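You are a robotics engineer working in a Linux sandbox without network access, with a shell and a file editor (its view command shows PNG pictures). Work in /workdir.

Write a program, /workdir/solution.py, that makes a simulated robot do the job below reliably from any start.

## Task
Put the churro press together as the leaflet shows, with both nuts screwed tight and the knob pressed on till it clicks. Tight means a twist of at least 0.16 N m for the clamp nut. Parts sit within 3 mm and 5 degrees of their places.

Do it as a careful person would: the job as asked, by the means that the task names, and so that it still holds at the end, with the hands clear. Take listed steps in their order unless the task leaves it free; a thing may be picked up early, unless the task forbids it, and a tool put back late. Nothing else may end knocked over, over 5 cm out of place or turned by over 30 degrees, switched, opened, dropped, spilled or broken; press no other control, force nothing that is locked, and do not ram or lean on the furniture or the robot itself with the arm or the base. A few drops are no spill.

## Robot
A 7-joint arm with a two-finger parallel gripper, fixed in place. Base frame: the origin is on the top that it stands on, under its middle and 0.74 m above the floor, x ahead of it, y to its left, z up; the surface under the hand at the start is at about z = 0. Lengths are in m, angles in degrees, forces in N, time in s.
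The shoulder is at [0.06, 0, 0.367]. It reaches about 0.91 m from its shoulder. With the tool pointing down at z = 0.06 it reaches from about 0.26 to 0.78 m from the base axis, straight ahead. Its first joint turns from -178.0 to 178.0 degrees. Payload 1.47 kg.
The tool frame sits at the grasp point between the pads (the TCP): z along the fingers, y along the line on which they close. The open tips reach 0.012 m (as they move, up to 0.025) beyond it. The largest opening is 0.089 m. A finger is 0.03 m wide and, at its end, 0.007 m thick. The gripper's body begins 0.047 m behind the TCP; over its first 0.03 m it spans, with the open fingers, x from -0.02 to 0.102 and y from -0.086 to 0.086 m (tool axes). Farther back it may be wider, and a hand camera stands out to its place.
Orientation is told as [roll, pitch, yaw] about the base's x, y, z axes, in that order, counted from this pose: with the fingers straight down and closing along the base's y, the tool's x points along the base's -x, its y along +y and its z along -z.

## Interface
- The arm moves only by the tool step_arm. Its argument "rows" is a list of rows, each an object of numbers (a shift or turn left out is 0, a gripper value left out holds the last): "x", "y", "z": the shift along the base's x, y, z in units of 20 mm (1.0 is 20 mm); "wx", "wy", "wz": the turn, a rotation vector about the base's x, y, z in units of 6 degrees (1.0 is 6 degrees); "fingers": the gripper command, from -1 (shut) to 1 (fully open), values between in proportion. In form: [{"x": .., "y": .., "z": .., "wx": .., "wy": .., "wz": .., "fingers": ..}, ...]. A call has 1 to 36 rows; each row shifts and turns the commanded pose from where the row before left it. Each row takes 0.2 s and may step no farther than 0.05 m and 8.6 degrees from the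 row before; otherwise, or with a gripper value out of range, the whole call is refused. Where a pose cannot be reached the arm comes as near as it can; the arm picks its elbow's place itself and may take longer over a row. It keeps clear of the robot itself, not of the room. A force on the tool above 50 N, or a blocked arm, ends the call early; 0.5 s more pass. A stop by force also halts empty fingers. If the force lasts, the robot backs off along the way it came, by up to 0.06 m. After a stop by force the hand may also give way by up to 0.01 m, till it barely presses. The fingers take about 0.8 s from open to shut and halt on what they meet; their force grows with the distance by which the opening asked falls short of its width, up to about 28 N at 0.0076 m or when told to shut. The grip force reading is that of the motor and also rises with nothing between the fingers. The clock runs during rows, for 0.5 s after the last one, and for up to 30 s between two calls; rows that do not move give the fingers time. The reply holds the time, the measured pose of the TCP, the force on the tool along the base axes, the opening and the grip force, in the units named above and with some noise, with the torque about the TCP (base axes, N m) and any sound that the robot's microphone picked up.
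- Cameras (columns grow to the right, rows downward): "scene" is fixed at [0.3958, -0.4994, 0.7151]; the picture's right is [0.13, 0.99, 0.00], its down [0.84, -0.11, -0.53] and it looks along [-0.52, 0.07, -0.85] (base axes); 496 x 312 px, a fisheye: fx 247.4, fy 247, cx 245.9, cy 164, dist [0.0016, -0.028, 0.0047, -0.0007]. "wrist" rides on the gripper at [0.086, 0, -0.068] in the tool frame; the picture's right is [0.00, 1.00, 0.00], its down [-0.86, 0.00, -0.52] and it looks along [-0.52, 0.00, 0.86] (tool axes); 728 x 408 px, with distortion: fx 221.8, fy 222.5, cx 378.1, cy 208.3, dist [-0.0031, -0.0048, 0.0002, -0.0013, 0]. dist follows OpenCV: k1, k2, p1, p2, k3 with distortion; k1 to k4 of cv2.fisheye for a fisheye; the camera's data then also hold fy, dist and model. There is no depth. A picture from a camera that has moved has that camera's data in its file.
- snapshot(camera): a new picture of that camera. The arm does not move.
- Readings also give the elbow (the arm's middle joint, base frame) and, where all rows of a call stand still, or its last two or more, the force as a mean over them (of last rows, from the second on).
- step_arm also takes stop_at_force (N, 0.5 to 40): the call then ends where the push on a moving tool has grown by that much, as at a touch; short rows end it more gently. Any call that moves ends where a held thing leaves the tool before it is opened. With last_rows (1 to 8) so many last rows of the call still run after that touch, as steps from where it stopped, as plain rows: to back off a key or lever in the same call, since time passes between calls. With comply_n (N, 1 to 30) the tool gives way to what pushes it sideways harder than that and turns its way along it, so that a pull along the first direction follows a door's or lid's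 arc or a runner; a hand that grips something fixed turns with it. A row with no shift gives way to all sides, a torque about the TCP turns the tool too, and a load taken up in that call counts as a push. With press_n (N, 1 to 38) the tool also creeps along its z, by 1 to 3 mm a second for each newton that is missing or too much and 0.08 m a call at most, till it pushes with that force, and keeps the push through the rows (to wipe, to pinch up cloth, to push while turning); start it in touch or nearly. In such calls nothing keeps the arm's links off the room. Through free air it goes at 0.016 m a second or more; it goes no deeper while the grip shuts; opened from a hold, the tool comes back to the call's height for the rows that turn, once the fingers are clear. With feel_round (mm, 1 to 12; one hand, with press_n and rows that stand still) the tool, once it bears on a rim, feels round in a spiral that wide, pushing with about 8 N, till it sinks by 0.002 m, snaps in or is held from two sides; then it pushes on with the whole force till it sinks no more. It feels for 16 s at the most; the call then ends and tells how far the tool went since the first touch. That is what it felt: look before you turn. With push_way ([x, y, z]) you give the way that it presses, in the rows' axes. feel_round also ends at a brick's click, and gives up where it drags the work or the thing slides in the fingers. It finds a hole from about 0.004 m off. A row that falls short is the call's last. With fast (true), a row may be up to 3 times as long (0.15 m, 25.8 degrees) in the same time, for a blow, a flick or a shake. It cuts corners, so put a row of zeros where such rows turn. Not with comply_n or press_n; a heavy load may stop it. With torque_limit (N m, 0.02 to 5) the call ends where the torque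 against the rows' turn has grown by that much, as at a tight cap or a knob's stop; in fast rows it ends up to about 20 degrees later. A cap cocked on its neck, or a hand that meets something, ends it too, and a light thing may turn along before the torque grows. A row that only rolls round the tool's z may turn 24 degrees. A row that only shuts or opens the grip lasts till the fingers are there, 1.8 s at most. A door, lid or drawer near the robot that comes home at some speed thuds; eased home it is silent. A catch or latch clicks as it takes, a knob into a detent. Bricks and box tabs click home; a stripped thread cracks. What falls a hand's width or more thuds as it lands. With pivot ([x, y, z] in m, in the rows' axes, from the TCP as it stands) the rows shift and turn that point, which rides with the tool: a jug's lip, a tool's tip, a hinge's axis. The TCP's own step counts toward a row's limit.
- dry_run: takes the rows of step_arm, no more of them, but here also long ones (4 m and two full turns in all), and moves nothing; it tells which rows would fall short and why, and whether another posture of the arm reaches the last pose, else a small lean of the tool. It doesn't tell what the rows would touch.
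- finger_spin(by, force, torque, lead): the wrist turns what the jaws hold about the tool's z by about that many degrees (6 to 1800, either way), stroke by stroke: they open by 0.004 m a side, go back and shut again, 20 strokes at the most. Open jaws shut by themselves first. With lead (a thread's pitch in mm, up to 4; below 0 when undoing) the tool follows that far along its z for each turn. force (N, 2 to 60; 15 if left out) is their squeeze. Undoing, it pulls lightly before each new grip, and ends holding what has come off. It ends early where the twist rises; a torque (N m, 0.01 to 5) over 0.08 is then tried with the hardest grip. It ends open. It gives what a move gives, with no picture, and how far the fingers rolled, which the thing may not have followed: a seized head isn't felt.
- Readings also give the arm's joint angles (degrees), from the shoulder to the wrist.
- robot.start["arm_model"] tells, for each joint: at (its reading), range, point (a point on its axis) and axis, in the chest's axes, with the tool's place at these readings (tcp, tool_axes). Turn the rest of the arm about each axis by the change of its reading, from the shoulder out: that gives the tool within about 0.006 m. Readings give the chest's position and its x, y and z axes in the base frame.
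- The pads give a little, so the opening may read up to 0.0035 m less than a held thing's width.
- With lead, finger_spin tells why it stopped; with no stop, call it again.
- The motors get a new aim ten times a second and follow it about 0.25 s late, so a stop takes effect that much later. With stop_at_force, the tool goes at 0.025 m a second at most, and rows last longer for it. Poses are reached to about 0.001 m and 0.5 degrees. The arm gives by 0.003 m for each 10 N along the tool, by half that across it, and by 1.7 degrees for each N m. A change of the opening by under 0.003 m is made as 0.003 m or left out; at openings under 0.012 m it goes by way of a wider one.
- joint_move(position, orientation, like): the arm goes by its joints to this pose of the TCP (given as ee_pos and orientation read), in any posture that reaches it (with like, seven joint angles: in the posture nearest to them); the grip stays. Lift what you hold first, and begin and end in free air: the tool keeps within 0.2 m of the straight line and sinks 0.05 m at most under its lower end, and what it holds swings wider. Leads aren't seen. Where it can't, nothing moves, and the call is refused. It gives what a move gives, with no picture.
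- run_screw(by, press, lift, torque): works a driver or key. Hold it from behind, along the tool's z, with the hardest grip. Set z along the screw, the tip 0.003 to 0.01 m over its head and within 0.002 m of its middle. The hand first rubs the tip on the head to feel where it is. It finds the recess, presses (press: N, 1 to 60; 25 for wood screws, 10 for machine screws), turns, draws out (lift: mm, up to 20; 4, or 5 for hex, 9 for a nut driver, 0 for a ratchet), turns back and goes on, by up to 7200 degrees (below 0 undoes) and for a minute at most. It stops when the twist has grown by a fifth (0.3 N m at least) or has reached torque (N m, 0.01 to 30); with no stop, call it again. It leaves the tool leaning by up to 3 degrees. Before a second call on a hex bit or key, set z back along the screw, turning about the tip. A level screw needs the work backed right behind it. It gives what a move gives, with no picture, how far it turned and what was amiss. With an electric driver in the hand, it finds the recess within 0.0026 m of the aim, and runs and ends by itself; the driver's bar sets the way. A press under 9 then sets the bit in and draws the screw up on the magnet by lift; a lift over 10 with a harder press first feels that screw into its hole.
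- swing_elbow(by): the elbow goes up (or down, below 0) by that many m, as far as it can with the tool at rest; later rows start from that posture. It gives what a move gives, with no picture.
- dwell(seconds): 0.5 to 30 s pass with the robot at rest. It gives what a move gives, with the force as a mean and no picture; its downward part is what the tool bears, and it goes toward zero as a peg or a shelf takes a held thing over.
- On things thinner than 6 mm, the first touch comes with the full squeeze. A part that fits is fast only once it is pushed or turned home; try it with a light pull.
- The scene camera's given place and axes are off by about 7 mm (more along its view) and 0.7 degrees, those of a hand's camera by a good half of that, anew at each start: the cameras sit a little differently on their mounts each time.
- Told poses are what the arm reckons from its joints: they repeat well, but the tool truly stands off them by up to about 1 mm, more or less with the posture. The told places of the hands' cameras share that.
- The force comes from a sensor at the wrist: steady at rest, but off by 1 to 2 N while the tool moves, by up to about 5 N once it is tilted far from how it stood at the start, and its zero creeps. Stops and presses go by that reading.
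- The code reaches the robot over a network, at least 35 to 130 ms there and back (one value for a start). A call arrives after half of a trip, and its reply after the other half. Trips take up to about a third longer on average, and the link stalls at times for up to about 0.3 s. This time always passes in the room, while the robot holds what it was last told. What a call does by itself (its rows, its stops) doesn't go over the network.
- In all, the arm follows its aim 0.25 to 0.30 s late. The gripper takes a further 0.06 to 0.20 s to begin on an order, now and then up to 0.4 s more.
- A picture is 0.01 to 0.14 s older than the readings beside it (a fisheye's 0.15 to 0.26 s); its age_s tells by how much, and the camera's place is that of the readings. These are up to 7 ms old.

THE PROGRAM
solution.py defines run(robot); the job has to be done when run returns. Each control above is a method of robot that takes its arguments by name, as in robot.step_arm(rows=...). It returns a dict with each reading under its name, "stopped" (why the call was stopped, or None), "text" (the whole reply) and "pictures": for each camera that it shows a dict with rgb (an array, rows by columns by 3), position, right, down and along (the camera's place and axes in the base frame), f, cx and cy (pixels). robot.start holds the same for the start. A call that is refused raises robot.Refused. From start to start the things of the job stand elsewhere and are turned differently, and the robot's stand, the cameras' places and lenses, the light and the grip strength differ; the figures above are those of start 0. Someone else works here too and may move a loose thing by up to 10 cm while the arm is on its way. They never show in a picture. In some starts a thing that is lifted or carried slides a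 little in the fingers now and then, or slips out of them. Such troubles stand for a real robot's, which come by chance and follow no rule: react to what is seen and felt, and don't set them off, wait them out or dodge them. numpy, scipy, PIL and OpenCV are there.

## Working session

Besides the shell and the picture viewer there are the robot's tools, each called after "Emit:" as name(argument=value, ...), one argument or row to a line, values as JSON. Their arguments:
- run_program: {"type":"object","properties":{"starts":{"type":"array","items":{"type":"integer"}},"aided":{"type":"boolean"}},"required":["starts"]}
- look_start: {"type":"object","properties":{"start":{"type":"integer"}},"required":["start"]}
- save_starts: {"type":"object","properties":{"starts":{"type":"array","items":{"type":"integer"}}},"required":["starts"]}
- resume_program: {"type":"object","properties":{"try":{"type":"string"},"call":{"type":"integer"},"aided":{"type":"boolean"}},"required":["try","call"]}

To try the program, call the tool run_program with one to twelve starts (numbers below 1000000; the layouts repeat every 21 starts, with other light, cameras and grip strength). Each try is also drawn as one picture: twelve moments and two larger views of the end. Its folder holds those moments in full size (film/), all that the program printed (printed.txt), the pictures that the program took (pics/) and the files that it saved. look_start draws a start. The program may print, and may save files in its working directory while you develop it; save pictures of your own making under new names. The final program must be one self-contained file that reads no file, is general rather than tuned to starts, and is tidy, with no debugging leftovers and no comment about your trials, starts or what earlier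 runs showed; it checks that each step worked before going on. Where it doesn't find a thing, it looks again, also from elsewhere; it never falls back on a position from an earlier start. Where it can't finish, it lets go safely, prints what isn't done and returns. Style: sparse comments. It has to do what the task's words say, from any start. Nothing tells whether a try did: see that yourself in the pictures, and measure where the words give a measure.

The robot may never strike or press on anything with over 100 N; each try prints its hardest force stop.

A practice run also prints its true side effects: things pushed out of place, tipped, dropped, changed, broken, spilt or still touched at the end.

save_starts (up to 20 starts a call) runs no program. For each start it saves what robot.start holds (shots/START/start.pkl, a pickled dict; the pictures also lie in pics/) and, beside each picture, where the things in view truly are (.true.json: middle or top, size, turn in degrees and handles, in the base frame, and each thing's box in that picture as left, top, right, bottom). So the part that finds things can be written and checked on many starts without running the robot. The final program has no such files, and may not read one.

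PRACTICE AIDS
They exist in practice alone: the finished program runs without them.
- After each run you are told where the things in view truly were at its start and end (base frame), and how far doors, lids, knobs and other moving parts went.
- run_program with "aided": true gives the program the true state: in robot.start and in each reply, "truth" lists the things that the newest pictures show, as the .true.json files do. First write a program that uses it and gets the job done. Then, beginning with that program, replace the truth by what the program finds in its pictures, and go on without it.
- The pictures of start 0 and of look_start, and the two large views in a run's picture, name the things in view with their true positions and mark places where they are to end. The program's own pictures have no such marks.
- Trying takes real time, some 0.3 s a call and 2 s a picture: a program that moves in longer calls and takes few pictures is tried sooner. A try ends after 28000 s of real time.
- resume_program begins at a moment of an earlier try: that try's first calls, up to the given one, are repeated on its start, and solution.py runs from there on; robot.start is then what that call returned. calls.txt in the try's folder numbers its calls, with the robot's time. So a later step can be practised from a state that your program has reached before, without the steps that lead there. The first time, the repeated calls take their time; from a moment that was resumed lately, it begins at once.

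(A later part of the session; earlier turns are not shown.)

```bash
cd /workdir; cat src/a_geom.py src/c_parts.py; cat dev/hook.py dev/t_stand.py dev/story.py
```

```text
"""Puts the churro press together, guided by the wrist camera and the force sensor."""
from collections import namedtuple
from contextlib import suppress
from functools import cached_property, lru_cache
from itertools import islice, product

import cv2
import numpy as np
from scipy.ndimage import gaussian_filter1d
from scipy.spatial.transform import Rotation

UP = np.array([0.0, 0.0, 1.0])
DOWN = np.diag([1.0, -1.0, -1.0])  # fingers down, camera towards +x
SHOULDER = np.array([0.06, 0.0, 0.367])
FULL_OPEN = 0.089


class Failed(Exception):
    """A step did not work."""


# ---------------------------------------------------------------- geometry

def rotation(vector):
    return cv2.Rodrigues(np.asarray(vector, float))[0]


def rotvec(matrix):
    return Rotation.from_matrix(matrix).as_rotvec()


def about_z(angle):
    return rotation(UP * angle)


def wrap(angle):
    return (angle + np.pi) % (2 * np.pi) - np.pi


def unit(vector):
    return vector / max(np.linalg.norm(vector), 1e-9)


def capped(vector, length):
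    return unit(vector) * min(np.linalg.norm(vector), length)


def frame(position, axes=None):
    pose = np.eye(4)
    pose[:len(position), 3] = position
    if axes is not None:
        pose[:3, :3] = axes
    return pose


def flat(x, y, yaw=0.0, z=0.0):
    return frame([x, y, z], about_z(yaw))


def shifted(pose, by):
    return frame(by) @ pose


def raised(pose, by):
    return shifted(pose, UP * by)


def inverse(pose):
    return np.linalg.inv(pose)


def apply(pose, points):
    return np.asarray(points) @ pose[:3, :3].T + pose[:3, 3]


def heading(pose):
    return np.arctan2(pose[1, 0], pose[0, 0])


def gap(a, b):
    return np.linalg.norm(a[:2, 3] - b[:2, 3])


def swing(start, end):
    """The shortest rotation vector from one direction to another."""
    axis = np.cross(start, end)
    return unit(axis) * np.arctan2(np.linalg.norm(axis), start @ end)


def to_polar(pose):
    """Azimuth, radius, height, radial and sideways lean, and wrist roll of a tool pose."""
    x, y = pose[:2, 3] - SHOULDER[:2]
    azimuth = np.arctan2(y, x)
    local = about_z(-azimuth) @ pose[:3, :3]
    lean = swing(-UP, local[:, 2])
    roll = heading(rotation(-lean) @ local)
    return np.array([azimuth, np.hypot(x, y), pose[2, 3], -lean[1], lean[0], roll])


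def from_polar(azimuth, radius, height, outward=0.0, sideways=0.0, roll=0.0):
    turn = about_z(azimuth)
    axes = turn @ rotation([sideways, -outward, 0]) @ about_z(roll) @ DOWN
    return frame(turn @ [radius, 0, height] + [*SHOULDER[:2], 0], axes)


# ---------------------------------------------------------------- the robot's body

UPPER_ARM, FOREARM, FOREARM_BEND = 0.2977, 0.3512, np.radians(12.75)
WRIST_BACK, WRIST_ASIDE, STRETCH = 0.2467, 0.076, 0.644
Posture = namedtuple('Posture', 'joints spheres')


def posture(pose):
    """Joint angles and link spheres for a tool pose with the elbow up; None out of reach."""
    along = pose[:3, 2]
    bend = pose[:3, 3] - WRIST_BACK * along
    outward = unit((bend - SHOULDER) * [1, 1, 0])
    aside = unit(outward - outward @ along * along)
    for _ in range(6):
        wrist = bend - WRIST_ASIDE * aside
        span = wrist - SHOULDER
        outward = unit(span * [1, 1, 0])
        length = np.clip(np.linalg.norm(span), 0.14, STRETCH)
        pitch = np.arctan2(span @ outward, span[2])
        upper = pitch - np.arccos((UPPER_ARM ** 2 + length ** 2 - FOREARM ** 2) / (2 * UPPER_ARM * length))
        lower = pitch + np.arccos((FOREARM ** 2 + length ** 2 - UPPER_ARM ** 2) / (2 * FOREARM * length))
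        lower += FOREARM_BEND
        forearm = np.sin(lower) * outward + np.cos(lower) * UP
        aside = unit(0.1 * aside + np.sign(forearm @ aside) * (forearm - forearm @ along * along))
    hinge, level = np.cross(aside, along), np.cross(UP, outward)
    if not 0.09 < np.linalg.norm(span) < STRETCH or hinge @ level < 0.3:
        return None
    joints = np.degrees([np.arctan2(outward[1], outward[0]), upper - 0.177, 0, lower - upper + 0.177,
                         np.arctan2(np.cross(level, hinge) @ forearm, level @ hinge),
                         np.arctan2(forearm @ aside, forearm @ along),
                         np.arctan2(-aside @ pose[:3, 1], aside @ pose[:3, 0])])
    elbow = SHOULDER + UPPER_ARM * (np.sin(upper) * outward + np.cos(upper) * UP)
    spheres = [[*elbow, 0.065], [*bend, 0.042], [*(bend + wrist) / 2, 0.042]]
    spheres += [[*wrist + hinge * side, 0.04] for side in (-0.04, 0.04)]
    spheres += [[*wrist - forearm * back, min(0.04 + back / 4, 0.052)] for back in np.arange(0, 0.33, 0.025)]
    return Posture(joints, np.array(spheres))


def tip_reach(opening):
    """How far the fingertips stand beyond the TCP."""
    return np.interp(opening, [0, 0.018, 0.036, 0.053, 0.071, 0.089],
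                     [0.0246, 0.0251, 0.0245, 0.0225, 0.0183, 0.0123])


@lru_cache(maxsize=None)
def finger_spheres(opening):
    tip = tip_reach(opening)
    profile = [(0.0035, 0.0035, 0.0035), (0.0035, 0.01, 0.0035), (0.006, 0.018, 0.006), (0.007, 0.028, 0.007),
               (0.011, 0.042, 0.011), (0.02, 0.058, 0.013), (0.029, 0.075, 0.014)]
    return np.array([[x * (0.016 - size), side * (opening / 2 + out), tip - back, size]
                     for out, back, size in profile for side in (-1, 1) for x in (-1, -0.33, 0.33, 1)])


HAND_SPHERES = np.array(
    [[0, y, -0.067, 0.021] for y in np.linspace(-0.04, 0.04, 5)]
    + [[0, y, z, 0.038] for y in (-0.018, 0, 0.018) for z in (-0.1, -0.125)]
    + [[0, 0, z, 0.05] for z in (-0.15, -0.175)] + [[0, 0, z, 0.042] for z in (-0.2, -0.225)]
    + [[x, 0, z, 0.008] for x in np.arange(0.03, 0.09, 0.01) for z in (-0.062, -0.085)]
    + [[0.1, 0, -0.066, 0.02], [0.1, 0, -0.082, 0.018], [-0.04, 0, -0.098, 0.021], [-0.04, 0, -0.112, 0.021]])


def placed(pose, spheres):
    return np.c_[apply(pose, spheres[:, :3]), spheres[:, 3]]


def column(pose, half, top, corner=0.0, at=(0, 0), bottom=-1.0):
    """An obstacle: an upright box with rounded corners."""
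    x, y, _ = apply(pose, [*at, 0])
    return [x, y, heading(pose), half[0] - corner, half[1] - corner, corner, top, bottom]


def pillar(pose, radius, top, at=(0, 0)):
    return column(pose, (radius, radius), top, radius, at)


def clearance(spheres, columns):
    if not len(columns):
        return 1.0
    x, y, yaw, half_x, half_y, corner, top, bottom = np.array(columns).T
    dx, dy = spheres[:, :1] - x, spheres[:, 1:2] - y
    u = abs(dx * np.cos(yaw) + dy * np.sin(yaw)) - half_x
    v = abs(dy * np.cos(yaw) - dx * np.sin(yaw)) - half_y
    side = np.hypot(u.clip(0), v.clip(0)) + np.maximum(u, v).clip(None, 0) - corner
    over = np.maximum(spheres[:, 2:3] - top, bottom - spheres[:, 2:3])
    distance = np.hypot(side.clip(0), over.clip(0)) + np.maximum(side, over).clip(None, 0)
    return (distance - spheres[:, 3:]).min()


MOUNT = [column(flat(0, 0.04), (0.138, 0.17), 0.1, bottom=0.055), pillar(flat(0, 0), 0.125, 0.1),
         pillar(flat(*SHOULDER[:2]), 0.066, 0.42), pillar(flat(-0.1, 0.19), 0.05, 1.0)]


# ---------------------------------------------------------------- the parts
# Each has its origin under its middle and x along its length.

ALL, NEAR, FAR = 0, 1, -1


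def edge(half, corner, z, side=ALL, at=0.0):
    """Points, outward normals and visible side of a level outline."""
    rows = []
    inner = np.array(half) - corner
    for quarter, sign in enumerate(([1, 1], [-1, 1], [-1, -1], [1, -1])):
        start = quarter * np.pi / 2
        count = int(np.clip(corner / 0.0018, 4, 14))
        for angle in start + (np.arange(count) + 0.5) / count * np.pi / 2:
            normal = np.array([np.cos(angle), np.sin(angle)])
            rows.append([*inner * sign + corner * normal, z, *normal, 0, side])
        normal, length = np.array([np.cos(start), np.sin(start)]), inner[1 - quarter % 2]
        for s in np.linspace(-length, length, int(length / 0.0016)):
            rows.append([*normal * half + s * normal[::-1], z, *normal, 0, side])
    return np.array(rows) + [at, 0, 0, 0, 0, 0, 0]


def circle(radius, z, side=ALL, at=0.0):
    return edge((radius, radius), radius, z, side, at)


Solid = namedtuple('Solid', 'half corner bottom top at', defaults=[0.0])


def drum(radius, bottom, top, at=0.0):
    return Solid((radius, radius), radius, bottom, top, at)


class Part:
    """A part's shape and looks; tilts are those in degrees at which it can come to rest."""

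    def __init__(self, colour, level, solids, edges, hole=0.0, tilts=(0,)):
        self.colour, self.level, self.solids, self.hole, self.tilts = colour, level, solids, hole, np.radians(tilts)
        self.flank = {'bright line': 'grey', 'pale': 'grey', 'dark': 'dim'}.get(colour, colour)
        self.edges = np.vstack(edges)
        self.half, self.corner = max(solids)[:2]
        self.height = max(solid.top for solid in solids)
        self.long = self.half[0] > self.half[1]
        self.hulls = [np.vstack([edge(solid.half, solid.corner, z, at=solid.at)[::2, :3] for z in solid[2:4]])
                      for solid in solids]
        self.points = np.vstack(self.hulls)
        self.spheres = np.unique([[x, 0, z, half[1]] for half, _, bottom, top, _ in solids
                                  for x in np.linspace(-1, 1, 7) * (half[0] - half[1])
                                  for z in np.arange(bottom + 0.6 * half[1], max(top, bottom + half[1]), 0.015)], axis=0)

    def middle(self, pose):
        return apply(pose, [0, 0, self.height / 2])

    def resting(self, middle, yaw=0.0, tilt=0.0):
        """Its pose on the table, with its top tilted towards the yaw; of two like ends the far one is the top."""
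        if len(self.solids) == 1 and 0 < tilt < 3 and about_z(yaw)[:2, 0] @ (middle[:2] - SHOULDER[:2]) < 0:
            yaw += np.pi
        pose = frame(middle[:2], about_z(yaw) @ rotation([0, tilt, 0])) @ frame([0, 0, -self.height / 2])
        return raised(pose, -apply(pose, self.points)[:, 2].min())


def slab(colour, half, corner, height, holes, hole=0.0):
    outline = [edge(half, corner, height), edge(half, corner, 0, NEAR)]
    return Part(colour, height / 2, [Solid(half, corner, 0, height)],
                outline + [circle(radius, height, ALL, x) for x, radius in holes], hole)


POST, POST_TOP, POST_SHOULDER, BASE_TOP, ROD_RADIUS = 0.078, 0.245, 0.076, 0.016, 0.0045
POSTS = (-POST, POST)
ROD_END, PAN_MOUTH = circle(0.0036, 0.152), edge((0.0422, 0.0252), 0.0052, 0.017)
HOLDER_LIP, NUT_BOSS = circle(0.0297, 0.044), circle(0.008, 0.015, NEAR)
PARTS = {
    'stand': Part('teal', 0.01, [Solid((0.11, 0.065), 0.0127, 0, BASE_TOP)]
                  + [drum(radius, 0, top, x) for x in POSTS for radius, top in ((0.01, POST_SHOULDER), (0.004, POST_TOP))],
                  [edge((0.11, 0.065), 0.0127, BASE_TOP, FAR)] + [circle(0.009, POST_SHOULDER, ALL, x) for x in POSTS]
                  + [circle(0.0031, POST_TOP, FAR, x) for x in POSTS]),
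    'pan': Part('yellow', 0.009, [Solid((0.045, 0.028), 0.008, 0, 0.018)],
                [edge((0.045, 0.028), 0.008, 0.0173, FAR), edge((0.0422, 0.0252), 0.0052, 0.017, NEAR),
                 edge((0.045, 0.028), 0.008, 0.0022, NEAR)]),
    'plate': slab('grey', (0.094, 0.027), 0.009, 0.012, [(0, 0.0187), (-POST, 0.0049), (POST, 0.0049)], 0.0187),
    'bar': slab('dark', (0.094, 0.018), 0.008, 0.014, [(0, 0.0058), (-POST, 0.005), (POST, 0.005)]),
    'holder': Part('blue', 0.03, [drum(0.0175, 0, 0.014), drum(0.0295, 0.014, 0.044)],
                   [HOLDER_LIP, circle(0.0297, 0.0138, NEAR)], tilts=(0, 48, 90, 180)),
    'nozzle': Part('yellow', 0.035, [drum(0.011, 0, 0.029), drum(0.025, 0.029, 0.037)],
                   [circle(0.025, 0.037), circle(0.0246, 0.0284, NEAR), circle(0.0107, 0.037)], tilts=(0, 64, 90, 180)),
    'knob': Part('red', 0.025, [drum(0.011, 0, 0.016), drum(0.024, 0.016, 0.028), drum(0.016, 0.028, 0.034)],
                 [circle(0.0235, 0.0283, FAR), circle(0.0236, 0.0162, NEAR)], tilts=(0, 58, 100, 180)),
    'ring': Part('red', 0.004, [drum(0.025, 0, 0.008)],
                 [circle(0.0248, 0.0076, FAR), circle(0.0246, 0.0004, NEAR), circle(0.0179, 0.0073, NEAR),
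                  circle(0.0182, 0.0009, FAR)], 0.017),
    'collar': Part('green', 0.006, [drum(0.014, 0, 0.012)],
                   [circle(0.0139, 0.012), circle(0.0135, 0.0012, NEAR), circle(0.0054, 0.012)], tilts=(0, 90)),
    'barrel': Part('bright line', 0.11, [drum(0.0255, 0, 0.11)],
                   [circle(0.0255, 0.11), circle(0.0224, 0.11)], 0.0215, (0, 90)),
    'plunger': Part('pale', 0.01, [drum(0.0215, 0, 0.016), drum(ROD_RADIUS, 0.016, 0.152)],
                    [circle(0.0213, 0.016), circle(0.0213, 0.0004, NEAR)], tilts=(0, 97)),
    'nut': Part('dark', 0.008, [drum(0.008, 0, 0.004), drum(0.0155, 0.004, 0.015)],
                [circle(0.0152, 0.015), circle(0.015, 0.0045, NEAR)] + 3 * [circle(0.0042, 0.015)], tilts=(0, 90)),
    'rest': Part('bright line', 0.032, [drum(0.019, 0, 0.032)], [circle(0.019, 0.032), circle(0.012, 0.032)], 0.012),
}


def kind(name):
    return name.split()[-1]


def shape(name):
    return PARTS[kind(name)]


def tilt_of(pose):
    return np.arccos(np.clip(pose[2, 2], -1, 1))


def yaw_of(pose):
    """Like heading, but also for a part that is tilted about its y."""
    return np.arctan2(-pose[0, 1], pose[1, 1])


def upright(pose):
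    return tilt_of(pose) < 0.15

# ---- dev hooks
import pickle, time, traceback, functools
np.set_printoptions(precision=4, suppress=True, linewidth=200)
STD = ('clock','ee_pos','orientation','ft_force','moment','opening','finger_force','joint angles','elbow','chest position','chest axes',"joints allow a turn about the tool's z of",'mean force')
LOG = open('log.txt', 'w')
def log(*a):
    print(*a, file=LOG); LOG.flush()
def short(x):
    if isinstance(x, np.ndarray) and x.shape == (4, 4):
        return '<%.1f %.1f %.1f h%.1f t%.1f>' % (*(x[:3, 3] * 1e3), np.degrees(yaw_of(x)), np.degrees(tilt_of(x)))
    if isinstance(x, Step): return x.name
    if isinstance(x, (tuple, list)): return ('(' + ' '.join(short(y) for y in x[:8]) + ')')[:110]
    if isinstance(x, float): return '%.4g' % x
    if isinstance(x, View): return 'v%d' % x.n
    return str(x)[:60]
class Spy:
    n = 0
    def __init__(s, r):
        s.r = r; s.start = r.start; s.Refused = r.Refused; s.calls = 0; s.last = r.start
    def __getattr__(s, name):
        def f(**k):
            try:
                out = getattr(s.r, name)(**k)
            except s.r.Refused as e:
                log('   REFUSED', name, str(e)[:300]); raise
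            s.calls += 1
            if name == 'snapshot':
                d = dict(out['pictures'][k['camera']]); d['state'] = {a: b for a, b in s.last.items() if a not in ('pictures', 'arm_model')}; d['truth'] = out.get('truth')
                j = JOB[0]; d['job'] = dict(seat=j.camera.seat, grip=j.grip and tuple(j.grip), error=j.camera.error, cast=j.camera.cast, table=dict(j.table.__dict__), name=j.name, held=j.held, holding=j.arm.holding)
                pickle.dump(d, open(f'v{Spy.n:03d}.pkl', 'wb')); log(f'   #{s.calls} picture v{Spy.n:03d}'); Spy.n += 1
            elif name == 'dry_run':
                log(f'   #{s.calls} dry', out['text'][:160].replace('\n', ' '))
            else:
                s.last = l = out
                extra = [x.replace('the force on the tool changed by as much as was asked; the commanded pose now', 'FORCE').replace('stopped in row', 'stop')[:400] for x in l['text'].split('\n') if x.split(':')[0] not in STD]
                opts = {a: (len(b) if a == 'rows' else b) for a, b in k.items() if a not in ('position', 'orientation', 'like')}
                log(f'   #{s.calls}', name[:5], *opts.values(), 't', l['clock'], l['ee_pos'], l['orientation'], 'F', l['ft_force'], 'M', l['moment'], 'op', l['opening'], l['finger_force'], 'J', [round(j) for j in l['joint angles']], extra or '')
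            return out
        return f
JOB = []
def spy_on(cls, names, after=None):
    for n in names.split():
        if not hasattr(cls, n): continue
        def w(old, n):
            @functools.wraps(old)
            def f(self, *a, **k):
                log('>', n, *map(short, a))
                try: r = old(self, *a, **k)
                except Exception as e:
                    log('!', n, type(e).__name__, e)
                    if not isinstance(e, Failed): log('BUG', traceback.format_exc()); print('BUG', repr(e))
                    raise
                log('<', n, short(r), *([short(after(self))] if after else [])); return r
            return f
        setattr(cls, n, w(getattr(cls, n), n))
spy_on(Job, 'survey search hover_over set_down take turn_for put_in screw_down press_on verify fit_part mend regrip is_down drag follow_stand put_away leave feel_round spot_for_held centre_holder ease')
spy_on(Job, 'close_on check_held', lambda j: j.held)
spy_on(Job, 'lower', lambda j: j.arm.pose @ j.held)
spy_on(Job, 'get_bearings', lambda j: (j.stand, j.camera.error))
spy_on(Table, 'locate')
_vi = View.__init__
def _v(self, *a): _vi(self, *a); self.n = Spy.n - 1
View.__init__ = _v
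_fit = fit
def fit(views, edges, pose, *a, **k):
    r = _fit(views, edges, pose, *a, **k)
    if len(views) == 1: log('  fit', short(r[0]), 'inhand', short(inverse(views[0].hand) @ r[0]), '%.2f' % r[1])
    return r
_way = way
def way(start, end, opening, obstacles, load=None, lowest=0.0):
    r = _way(start, end, opening, obstacles, load, lowest)
    m = r and min([crossing_room(p, opening, obstacles, load) for p in r[1]] + [1])
    if r is None or m < 0.02: log('  WAY', m and round(m, 4), short(start), short(end))
    return r
_ji = Job.__init__
def _j(self, r): _ji(self, r); JOB.append(self)
Job.__init__ = _j
_run = run
def run(robot):
    try: _run(Spy(robot))
    except Exception:
        log(traceback.format_exc()); print(traceback.format_exc().split('\n')[-2])

# ---- stand drill: lets a carried part fall on or by the stand
import zlib
DRILL = dict(names=set(), rng=None)
_put_in = Job.put_in
def put_in(self, step):
    if step.name in DRILL['names']:
        DRILL['names'].discard(step.name)
        rng, arm = DRILL['rng'], self.arm
        load = placed(self.held, shape(self.name).spheres)
        for _ in range(200):
            x, y = rng.uniform(-0.13, 0.13), rng.uniform(-0.085, 0.085)
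            if abs(y) < 0.035 and abs(x) < 0.1 and step.name not in ('pan', 'plate'): continue
            place = self.stand @ flat(x, y, self.turn_for(step) + rng.uniform(-0.5, 0.5))
            hand = self.hand_at(place, min(step.entry + 0.025, rng.uniform(0.08, 0.27)) + 0.02)
            if room(hand, arm.opening + 0.014, self.table.obstacles(), load=load) > 0.004:
                legs = self.way_to(hand)
                if legs and arm.can_follow(sum(legs, []), arm.opening):
                    self.cross(legs[0]); self.descend(legs[1])
                    arm.holding = False
                    arm.grip(arm.opening + 0.014); arm.rest(1)
                    log('DRILL drop', step.name, x, y, short(hand)); print('drill', step.name, round(x, 3), round(y, 3), round(hand[2, 3], 2))
                    raise Failed('drill')
    return _put_in(self, step)
Job.put_in = put_in
_run2 = run
def run(robot):
    rng = DRILL['rng'] = np.random.default_rng(zlib.crc32(np.asarray(robot.start['pictures']['wrist']['rgb']).tobytes()))
    DRILL['names'] = set(rng.choice([s.name for s in STEPS], 4, replace=False))
    _run2(robot)
import sys,re,pickle
run,name=sys.argv[1],sys.argv[2]
for l in open(f'/workdir/runs/{run}/log.txt'):
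    l=l.rstrip()
    if m:=re.search(r'picture v(\d+)',l):
        d=pickle.load(open(f'/workdir/runs/{run}/v{m.group(1)}.pkl','rb'))
        ts=[(t['centre'],t['yaw'],t['tilt']) for t in d.get('truth') or [] if name in t['name']]
        if ts!=globals().get('last'): print('      v'+m.group(1),ts)
        last=ts
    elif re.match(r'< (locate|close_on|hover_over None|spot_for|search|drag|verify)|! |> drag|> set_down',l) or 'left the tool' in l or 'thud' in l or 'leant' in l: print(l[:int(sys.argv[3]) if len(sys.argv)>3 else 110])
```

```bash
cd /workdir; ls runs | tail -15; for r in runs/057*; do echo $r; cat $r/printed.txt | cut -c1-130; done
```

```text
056_start308
056_start309
056_start310
057_start311
057_start312
057_start313
057_start314
057_start315
057_start316
057_start317
057_start318
057_start319
057_start320
057_start321
057_start322
runs/057_start311
drill holder 0.121 -0.078 0.18
Setback with the holder: drill.
drill nozzle -0.101 -0.05 0.18
Setback with the nozzle: drill.
drill first nut 0.089 0.058 0.22
Setback with the first nut: drill.
drill second nut -0.058 -0.073 0.18
Setback with the second nut: drill.
The churro press is put together.
runs/057_start312
drill plate 0.057 -0.051 0.28
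Setback with the plate: drill.
Stopped: the plate is not to be seen. Not fitted: plate, holder, nozzle, ring, barrel, plunger, bar, first nut, second nut, collar
runs/057_start313
drill pan 0.08 -0.058 0.1
Setback with the pan: drill.
drill barrel 0.013 0.045 0.27
Setback with the barrel: drill.
drill second nut 0.07 0.083 0.18
Setback with the second nut: drill.
drill knob -0.023 -0.049 0.21
Setback with the knob: drill.
The churro press is put together.
runs/057_start314
drill pan -0.022 0.081 0.1
Setback with the pan: drill.
drill ring -0.126 -0.043 0.18
Setback with the ring: drill.
drill second nut 0.052 -0.077 0.26
Setback with the second nut: drill.
Setback with the second nut: the arm met something on its way down.
Setback with the second nut: the arm met something on its way down.
Setback with the second nut: the arm met something on its way down.
Setback with the second nut: the arm met something on its way down.
Setback with the second nut: the arm met something on its way down.
Setback with the second nut: the arm met something on its way down.
Stopped: the arm met something on its way down. Not fitted: second nut, collar, knob.
runs/057_start315
drill plate -0.031 -0.036 0.22
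Setback with the plate: drill.
drill nozzle -0.095 -0.083 0.18
Setback with the nozzle: drill.
drill collar -0.098 -0.056 0.19
Setback with the collar: drill.
Setback with the collar: there is no room to take the collar.
Setback with the collar: there is no room to take the collar.
Setback with the collar: there is no room to take the collar.
Setback with the collar: the arm met something on its way down.
Setback with the collar: there is no room to take the collar.
Setback with the collar: there is no room to take the collar.
Stopped: there is no room to take the collar. Not fitted: collar, knob.
runs/057_start316
drill nozzle -0.076 -0.075 0.18
Setback with the nozzle: drill.
drill ring -0.075 0.067 0.19
Setback with the ring: drill.
Setback with the bar: the part slipped out of the fingers.
Setback with the bar: the part slipped out of the fingers.
drill first nut 0.122 -0.038 0.27
Setback with the first nut: drill.
The churro press is put together.
runs/057_start317
drill barrel 0.039 -0.067 0.27
Setback with the barrel: drill.
drill plunger 0.05 -0.072 0.31
Setback with the plunger: drill.
drill second nut -0.001 -0.046 0.31
Setback with the second nut: drill.
drill collar 0.114 0.08 0.25
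Setback with the collar: drill.
The churro press is put together.
runs/057_start318
drill nozzle 0.037 -0.079 0.18
Setback with the nozzle: drill.
Setback with the nozzle: the part slipped out of the fingers.
Setback with the nozzle: the part slipped out of the fingers.
drill barrel 0.098 -0.043 0.26
Setback with the barrel: drill.
drill plunger -0.07 0.036 0.36
Setback with the plunger: drill.
drill first nut 0.1 0.033 0.32
Setback with the first nut: drill.
Setback with the first nut: there is no room to take the first nut.
Setback with the first nut: there is no room to take the first nut.
Setback with the first nut: there is no room to take the first nut.
Setback with the first nut: the arm met something on its way down.
Setback with the first nut: there is no room to take the first nut.
Setback with the first nut: there is no room to take the first nut.
Stopped: there is no room to take the first nut. Not fitted: first nut, second nut, collar, knob.
runs/057_start319
drill holder -0.099 -0.053 0.18
Setback with the holder: drill.
Setback with the holder: the part slipped out of the fingers.
drill plunger 0.037 -0.067 0.38
Setback with the plunger: drill.
drill bar -0.045 -0.072 0.27
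Setback with the bar: drill.
Setback with the bar: the arm did not get where it should.
drill second nut 0.091 -0.048 0.31
Setback with the second nut: drill.
Setback with the second nut: the arm met something on its way down.
Setback with the second nut: there is no room to take the second nut.
Setback with the second nut: there is no room to take the second nut.
The churro press is put together.
runs/057_start320
drill holder 0.012 -0.056 0.18
Setback with the holder: drill.
Setback with the holder: the holder could not be taken.
Setback with the holder: the holder could not be taken.
Setback with the holder: the holder could not be taken.
Setback with the holder: the holder could not be taken.
Setback with the holder: the holder could not be taken.
Setback with the holder: the holder could not be taken.
Stopped: the holder could not be taken. Not fitted: holder, nozzle, ring, barrel, plunger, bar, first nut, second nut, collar, kno
runs/057_start321
drill plate 0.019 -0.064 0.18
Setback with the plate: drill.
drill barrel -0.106 -0.064 0.23
Setback with the barrel: drill.
drill first nut -0.082 -0.076 0.27
Setback with the first nut: drill.
drill second nut -0.052 -0.082 0.27
Setback with the second nut: drill.
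The churro press is put together.
runs/057_start322
Setback with the plate: the part slipped out of the fingers.
drill holder -0.112 -0.024 0.18
Setback with the holder: drill.
Setback with the nozzle: the part slipped out of the fingers.
Setback with the nozzle: the part slipped out of the fingers.
drill ring 0.093 -0.053 0.19
Setback with the ring: drill.
Setback with the ring: there is no room to take the ring.
Setback with the ring: there is no room to take the ring.
Setback with the ring: there is no room to take the ring.
Setback with the ring: there is no room to take the ring.
Setback with the ring: there is no room to take the ring.
Setback with the ring: there is no room to take the ring.
Stopped: there is no room to take the ring. Not fitted: ring, barrel, plunger, bar, first nut, second nut, collar, knob.
```

```bash
cd /workdir; n=$(grep -n "DRILL drop second" runs/057_start314/log.txt | cut -d: -f1); sed -n "$n,+75p" runs/057_start314/log.txt | cut -c1-260
```

```text
DRILL drop second nut 0.05240430770353244 -0.0772101229739297 <362.1 -121.9 256.1 h-127.9 t179.9>
> mend second nut
   #618 dwell 1 t 1192.5 [0.3624, -0.1218, 0.2562] [0.0, 0.1, -128.0] F [-0.3, -0.1, 0.1] M [0.01, -0.07, 0.0] op 0.0449 0.0 J [-18, -23, -4, 152, -2, 51, -72] 
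< mend False
> take second nut
> hover_over second nut ()
> search second nut
   #619 step_ 5 t 1194.2 [0.3627, -0.1221, 0.3062] [0.1, 0.1, -128.0] F [-0.4, -0.1, 0.0] M [0.0, -0.07, 0.0] op 0.0449 0.0 J [-18, -27, -4, 146, -2, 61, -72] 
   #620 step_ 5 t 1195.9 [0.3657, -0.1234, 0.4199] [0.0, 0.1, -128.0] F [-0.5, -0.1, 0.2] M [0.0, -0.08, 0.01] op 0.0449 0.0 J [-17, -29, -4, 129, -2, 80, -72] 
   #621 step_ 1 t 1197.4 [0.3658, -0.1234, 0.4198] [0.0, 0.1, -128.0] F [-0.4, -0.2, 0.3] M [0.01, -0.07, 0.01] op 0.0884 0.0 J [-17, -29, -4, 129, -2, 80, -72] 
> survey 14
   #622 step_ 7 t 1199.5 [0.2589, -0.2632, 0.4199] [-0.3, 0.2, 178.8] F [-0.3, -0.3, 0.4] M [0.04, -0.05, 0.01] op 0.0884 0.0 J [-37, -30, -12, 129, -6, 81, -46] 
   #623 joint t 1200.7 [0.26, -0.2626, 0.4198] [-0.2, 0.1, 179.0] F [-0.3, -0.1, 0.2] M [-0.01, -0.06, 0.01] op 0.0884 0.2 J [-54, -29, 1, 129, 1, 80, -52] 
   #624 step_ 3 t 1201.9 [0.1938, -0.301, 0.4196] [-0.1, 0.1, 156.0] F [-1.0, -0.5, -0.2] M [0.03, -0.14, 0.0] op 0.0884 0.2 J [-61, -29, -4, 129, -2, 80, -40] 
   #625 step_ 2 t 1203.0 [0.1942, -0.3008, 0.4196] [0.2, 0.0, 156.0] F [-0.5, -0.1, 0.1] M [-0.01, -0.09, 0.0] op 0.0884 0.0 J [-61, -29, -3, 129, -2, 80, -40] 
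   #626 picture v111
   #627 step_ 7 t 1205.2 [0.3147, -0.2819, 0.4202] [23.5, 23.8, 179.0] F [-0.4, -0.2, -0.1] M [0.0, -0.06, 0.05] op 0.0884 0.1 J [-51, -45, 3, 152, 4, 40, -45] 
   #628 step_ 2 t 1206.3 [0.3144, -0.2821, 0.4201] [23.4, 23.9, 179.0] F [-0.5, -0.2, -0.1] M [0.0, -0.09, 0.06] op 0.0884 0.0 J [-51, -45, 3, 152, 4, 40, -45] 
   #629 picture v112
   #630 step_ 6 t 1208.5 [0.4295, -0.09, 0.4207] [23.6, 23.8, -146.6] F [-0.4, 0.0, 0.0] M [-0.02, -0.07, 0.02] op 0.0884 0.0 J [-26, -45, 10, 151, 14, 41, -52] 
   #631 joint t 1209.7 [0.4296, -0.0902, 0.4198] [23.5, 23.9, -146.7] F [-0.5, -0.1, 0.0] M [-0.01, -0.09, 0.03] op 0.0884 0.2 J [-14, -44, 0, 152, 0, 40, -42] 
   #632 step_ 3 t 1210.9 [0.4369, -0.053, 0.4206] [23.4, 24.0, -141.1] F [-0.6, -0.2, 0.0] M [-0.01, -0.09, 0.02] op 0.0884 0.1 J [-10, -44, 1, 152, 2, 40, -43] 
   #633 picture v113
   #634 step_ 8 t 1213.3 [0.3801, 0.0799, 0.4201] [0.0, -0.1, -124.0] F [-0.5, -0.3, 0.0] M [0.04, -0.1, 0.0] op 0.0884 0.0 J [2, -30, 9, 129, 4, 80, -46] 
   #635 step_ 2 t 1214.4 [0.3803, 0.0795, 0.4201] [-0.1, 0.0, -124.1] F [-0.5, -0.3, 0.1] M [0.03, -0.1, 0.0] op 0.0884 0.0 J [2, -30, 9, 129, 4, 80, -46] 
   #636 picture v114
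   #637 step_ 8 t 1216.8 [0.3671, 0.2232, 0.4202] [23.4, 23.5, -97.0] F [-0.7, 0.0, 0.0] M [-0.02, -0.12, -0.03] op 0.0884 0.1 J [20, -46, 14, 151, 18, 42, -55] 
   #638 joint t 1218.1 [0.3676, 0.2234, 0.4199] [23.4, 23.6, -97.0] F [-0.6, 0.2, 0.1] M [-0.06, -0.09, -0.03] op 0.0884 0.1 J [36, -44, 0, 152, 0, 40, -42] 
   #639 step_ 2 t 1219.2 [0.3677, 0.2233, 0.42] [23.4, 23.7, -97.1] F [-0.6, -0.1, 0.2] M [-0.04, -0.07, -0.02] op 0.0884 0.0 J [36, -44, 0, 152, 0, 40, -42] 
   #640 picture v115
   #641 step_ 6 t 1221.2 [0.1883, 0.3573, 0.4203] [23.6, 23.7, -62.6] F [-0.6, -0.4, 0.1] M [0.01, -0.1, -0.04] op 0.0884 0.2 J [61, -45, 8, 152, 10, 41, -50] 
   #642 step_ 3 t 1222.4 [0.1514, 0.3689, 0.4199] [23.4, 23.8, -57.0] F [-0.6, -0.1, 0.2] M [-0.03, -0.09, -0.04] op 0.0884 0.0 J [65, -45, 9, 151, 12, 41, -51] 
   #643 picture v116
   #644 step_ 7 t 1224.7 [0.0366, 0.329, 0.4201] [0.3, 0.1, -43.9] F [-0.6, -0.1, -0.1] M [0.01, -0.1, 0.0] op 0.0884 0.1 J [72, -31, 17, 129, 9, 81, -51] 
   #645 joint t 1225.9 [0.0369, 0.3295, 0.42] [0.2, 0.1, -43.9] F [-0.4, -0.2, 0.3] M [0.0, -0.08, 0.0] op 0.0884 0.1 J [90, -29, 3, 129, 1, 80, -44] 
   #646 step_ 2 t 1227.0 [0.0369, 0.3295, 0.4203] [0.2, 0.2, -43.9] F [-0.4, -0.1, 0.3] M [-0.01, -0.08, 0.01] op 0.0884 0.0 J [90, -29, 3, 129, 2, 80, -44] 
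   #647 picture v117
< survey (v111 v112 v113 v114 v115 v116 v117)
< search True
   #648 dry every row is in reach
   #649 step_ 6 t 1230.2 [0.2301, 0.2881, 0.3777] [-1.4, -6.0, -82.7] F [-0.3, -0.1, 0.2] M [0.0, -0.06, 0.01] op 0.0884 0.0 J [72, -24, -10, 130, -6, 79, -32] 
   #650 step_ 6 t 1232.1 [0.3677, 0.1446, 0.3356] [-1.4, -11.9, -120.8] F [-0.3, -0.1, 0.1] M [0.0, -0.07, 0.01] op 0.0884 0.1 J [56, -18, -25, 131, -12, 78, -22] 
   #651 joint t 1233.5 [0.3676, 0.1449, 0.3357] [-1.3, -11.9, -120.7] F [-0.3, -0.2, 0.2] M [0.02, -0.06, 0.01] op 0.0884 0.0 J [28, -16, 0, 131, -5, 76, -29] 
   #652 step_ 6 t 1235.4 [0.4, -0.0544, 0.2939] [-0.6, -17.8, -159.4] F [-0.4, -0.1, 0.1] M [-0.01, -0.08, 0.02] op 0.0884 0.0 J [11, -9, -15, 130, -9, 75, -20] 
   #653 joint t 1236.6 [0.4001, -0.054, 0.2941] [-0.5, -17.9, -159.3] F [-0.3, -0.1, 0.1] M [-0.01, -0.07, 0.01] op 0.0884 0.1 J [-3, -9, -2, 130, -8, 75, -22] 
   #654 step_ 3 t 1237.8 [0.3845, -0.1217, 0.2802] [0.0, -20.0, -172.3] F [-0.3, 0.0, 0.2] M [-0.02, -0.08, 0.01] op 0.0884 0.0 J [-8, -6, -7, 130, -9, 75, -19] 
   #655 picture v118
   #656 step_ 1 t 1239.5 [0.3846, -0.1213, 0.2803] [0.0, -20.0, -172.2] F [-0.3, 0.0, 0.2] M [-0.01, -0.08, 0.01] op 0.0432 0.1 J [-8, -6, -7, 130, -9, 75, -19] 
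   #657 step_ 6 6 t 1248.2 [0.3844, -0.1208, 0.0861] [-0.1, -20.0, -172.1] F [-0.4, -0.2, 0.4] M [0.02, -0.09, 0.01] op 0.0432 0.0 J [-9, 19, -7, 138, -8, 42, -17] 
   #658 picture v119
> locate (v118 v119) second nut
  fit <361.9 -122.9 0.0 h-0.0 t0.0> inhand <7.8 -1.7 88.7 h-172.6 t160.1> 0.62
  fit <361.8 -122.9 0.0 h-0.0 t0.0> inhand <7.7 -1.7 88.7 h-172.6 t160.1> 0.62
< locate <361.9 -122.9 0.0 h-0.0 t0.0>
< hover_over (<362.0 -122.9 30.3 h-172.2 t160.0> ((0 0) 0.1363 0.031 0.003 0.012 True) False)
> close_on second nut (<362.0 -122.9 30.3 h-172.2 t160.0> ((0 0) 0.1363 0.031 0.003 0.012 True) False)
   #659 step_ 1 t 1249.5 [0.3775, -0.1207, 0.0727] [-0.1, -20.0, -172.1] F [-0.4, -0.2, 0.1] M [0.01, -0.07, -0.01] op 0.0432 0.0 J [-9, 21, -7, 139, -9, 39, -17] 
   #660 step_ 13 4 t 1252.7 [0.3639, -0.1234, 0.0366] [-0.2, -20.0, -172.1] F [-0.7, -0.3, 1.4] M [0.06, -0.08, 0.0] op 0.0432 0.1 J [-10, 26, -8, 140, -9, 32, -17] ["stop 13: FORCE lies on the row's line, as far along as the tool got"]
   #661 step_ 2 t 1253.9 [0.3822, -0.1197, 0.0862] [0.0, -19.9, -172.1] F [-0.3, -0.1, 0.2] M [0.0, -0.08, 0.01] op 0.0432 0.0 J [-9, 19, -7, 138, -8, 42, -17] 
< close_on False <-1.0 -0.1 27.0 h-141.9 t179.9>
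> hover_over second nut (<362.0 -122.9 30.3 h-172.2 t160.0>)
   #662 dry every row is in reach
   #663 step_ 6 t 1256.1 [0.3822, -0.1204, 0.2801] [0.1, -19.9, -172.2] F [-0.4, -0.2, 0.0] M [0.02, -0.08, 0.0] op 0.0432 0.0 J [-8, -6, -7, 130, -9, 75, -19] 
   #664 picture v120
   #665 step_ 1 t 1257.2 [0.3823, -0.1205, 0.2799] [0.0, -20.0, -172.2] F [-0.5, -0.2, -0.1] M [0.01, -0.08, 0.0] op 0.0432 0.1 J [-8, -6, -7, 130, -9, 75, -19] 
   #666 step_ 6 6 t 1265.8 [0.3826, -0.1198, 0.0864] [0.0, -19.9, -172.1] F [-0.5, -0.1, 0.1] M [0.02, -0.1, 0.01] op 0.0432 0.2 J [-9, 19, -7, 138, -8, 42, -17] 
   #667 picture v121
> locate (v120 v121) second nut
  fit <365.2 -122.7 0.0 h-0.0 t0.0> inhand <12.6 -0.1 86.6 h-172.6 t160.1> 0.53
  fit <361.7 -123.1 0.0 h-0.0 t0.0> inhand <9.2 -0.2 87.8 h-172.6 t160.1> 0.58
< locate <361.7 -123.1 0.0 h-0.0 t0.0>
< hover_over (<361.8 -123.1 30.3 h-172.2 t160.0> ((0 0) 0.137 0.031 0.003 0.012 True) False)
> close_on second nut (<361.8 -123.1 30.3 h-172.2 t160.0> ((0 0) 0.137 0.031 0.003 0.012 True) False)
   #668 step_ 1 t 1267.2 [0.3776, -0.1215, 0.0726] [-0.1, -20.0, -172.1] F [-0.2, -0.2, 0.5] M [0.01, -0.09, 0.0] op 0.0432 0.1 J [-9, 21, -8, 139, -9, 39, -17] 
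   #669 step_ 13 4 t 1270.2 [0.3639, -0.1222, 0.0363] [-0.2, -20.0, -172.1] F [-0.6, 0.0, 1.3] M [0.04, -0.07, 0.01] op 0.0432 0.2 J [-10, 26, -8, 140, -9, 32, -17] ["stop 12: FORCE lies on the row's line, as far along as the tool got"]
   #670 step_ 2 t 1271.3 [0.3817, -0.1194, 0.0866] [0.4, -20.0, -172.3] F [-0.2, -0.2, 0.0] M [0.03, -0.05, 0.0] op 0.0432 0.0 J [-8, 19, -8, 139, -9, 42, -16] 
```

```bash
cd /workdir; python3 dev/story.py 057_start320 holder 130 | head -70
```

```text
      v000 [([0.397, 0.125, 0.022], 163.0, 0)]
< locate <288.4 26.6 0.0 h107.5 t0.0>
< close_on True <-0.2 -26.3 31.3 h-179.9 t179.6>
< verify True
< locate <183.1 130.2 0.0 h75.8 t0.0>
< close_on True <11.1 -22.0 31.1 h-178.6 t159.2>
> set_down
< spot_for_held (<242.4 345.5 30.7 h5.6 t159.2> ((<217.9 124.1 77.0 h-104.2 t159.2> <217.9 124.1 100.0 h-104.2 t159.2> <217.9
< locate <246.0 320.1 0.0 h-173.9 t0.0>
< close_on True <-0.6 -22.9 27.3 h0.1 t179.6>
< verify True
< locate <398.2 125.1 0.0 h-0.0 t0.0>
      v027 [([0.398, 0.124, 0.022], 163.0, 0)]
< close_on True <0.4 0.2 47.3 h-145.9 t179.9>
      v028 [([0.392, -0.225, 0.027], -109.0, 48)]
< search True
< locate <397.0 -225.0 55.0 h-0.0 t180.0>
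< hover_over None
< locate <409.6 -208.6 24.0 h-110.0 t48.0>
< hover_over None
< locate <395.0 -225.0 55.0 h-110.0 t180.0>
< hover_over None
< locate <409.6 -208.6 24.0 h-110.0 t48.0>
< hover_over None
< locate <395.0 -225.0 55.0 h-110.0 t180.0>
< hover_over None
< locate <409.6 -208.6 24.0 h-110.0 t48.0>
< hover_over None
< locate <395.0 -225.0 55.0 h-110.0 t180.0>
< hover_over None
< locate <409.6 -208.6 24.0 h-110.0 t48.0>
< hover_over None
< locate <395.0 -225.0 55.0 h-110.0 t180.0>
< hover_over None
< locate <409.6 -208.6 24.0 h-110.0 t48.0>
< hover_over None
< locate <395.0 -225.0 55.0 h-110.0 t180.0>
< hover_over None
< locate <409.6 -208.6 24.0 h-110.0 t48.0>
< hover_over None
! take Failed the holder could not be taken
< locate <395.0 -225.0 55.0 h-110.0 t180.0>
< hover_over None
< locate <412.9 -209.2 24.0 h-115.0 t48.0>
< hover_over None
< locate <395.0 -225.0 55.0 h-115.0 t180.0>
< hover_over None
< locate <410.9 -209.2 24.0 h-115.0 t48.0>
< hover_over None
< locate <395.0 -225.0 55.0 h-115.0 t180.0>
< hover_over None
< locate <410.9 -209.2 24.0 h-115.0 t48.0>
< hover_over None
< locate <395.0 -225.0 55.0 h-115.0 t180.0>
< hover_over None
< locate <409.6 -208.6 24.0 h-110.0 t48.0>
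< hover_over None
< locate <395.0 -225.0 55.0 h-110.0 t180.0>
< hover_over None
< locate <410.9 -209.2 24.0 h-115.0 t48.0>
< hover_over None
< locate <395.0 -225.0 55.0 h-115.0 t180.0>
< hover_over None
< locate <410.9 -209.2 24.0 h-115.0 t48.0>
< hover_over None
! take Failed the holder could not be taken
< locate <395.0 -225.0 55.0 h-115.0 t180.0>
< hover_over None
< locate <410.9 -209.2 24.0 h-115.0 t48.0>
< hover_over None
```

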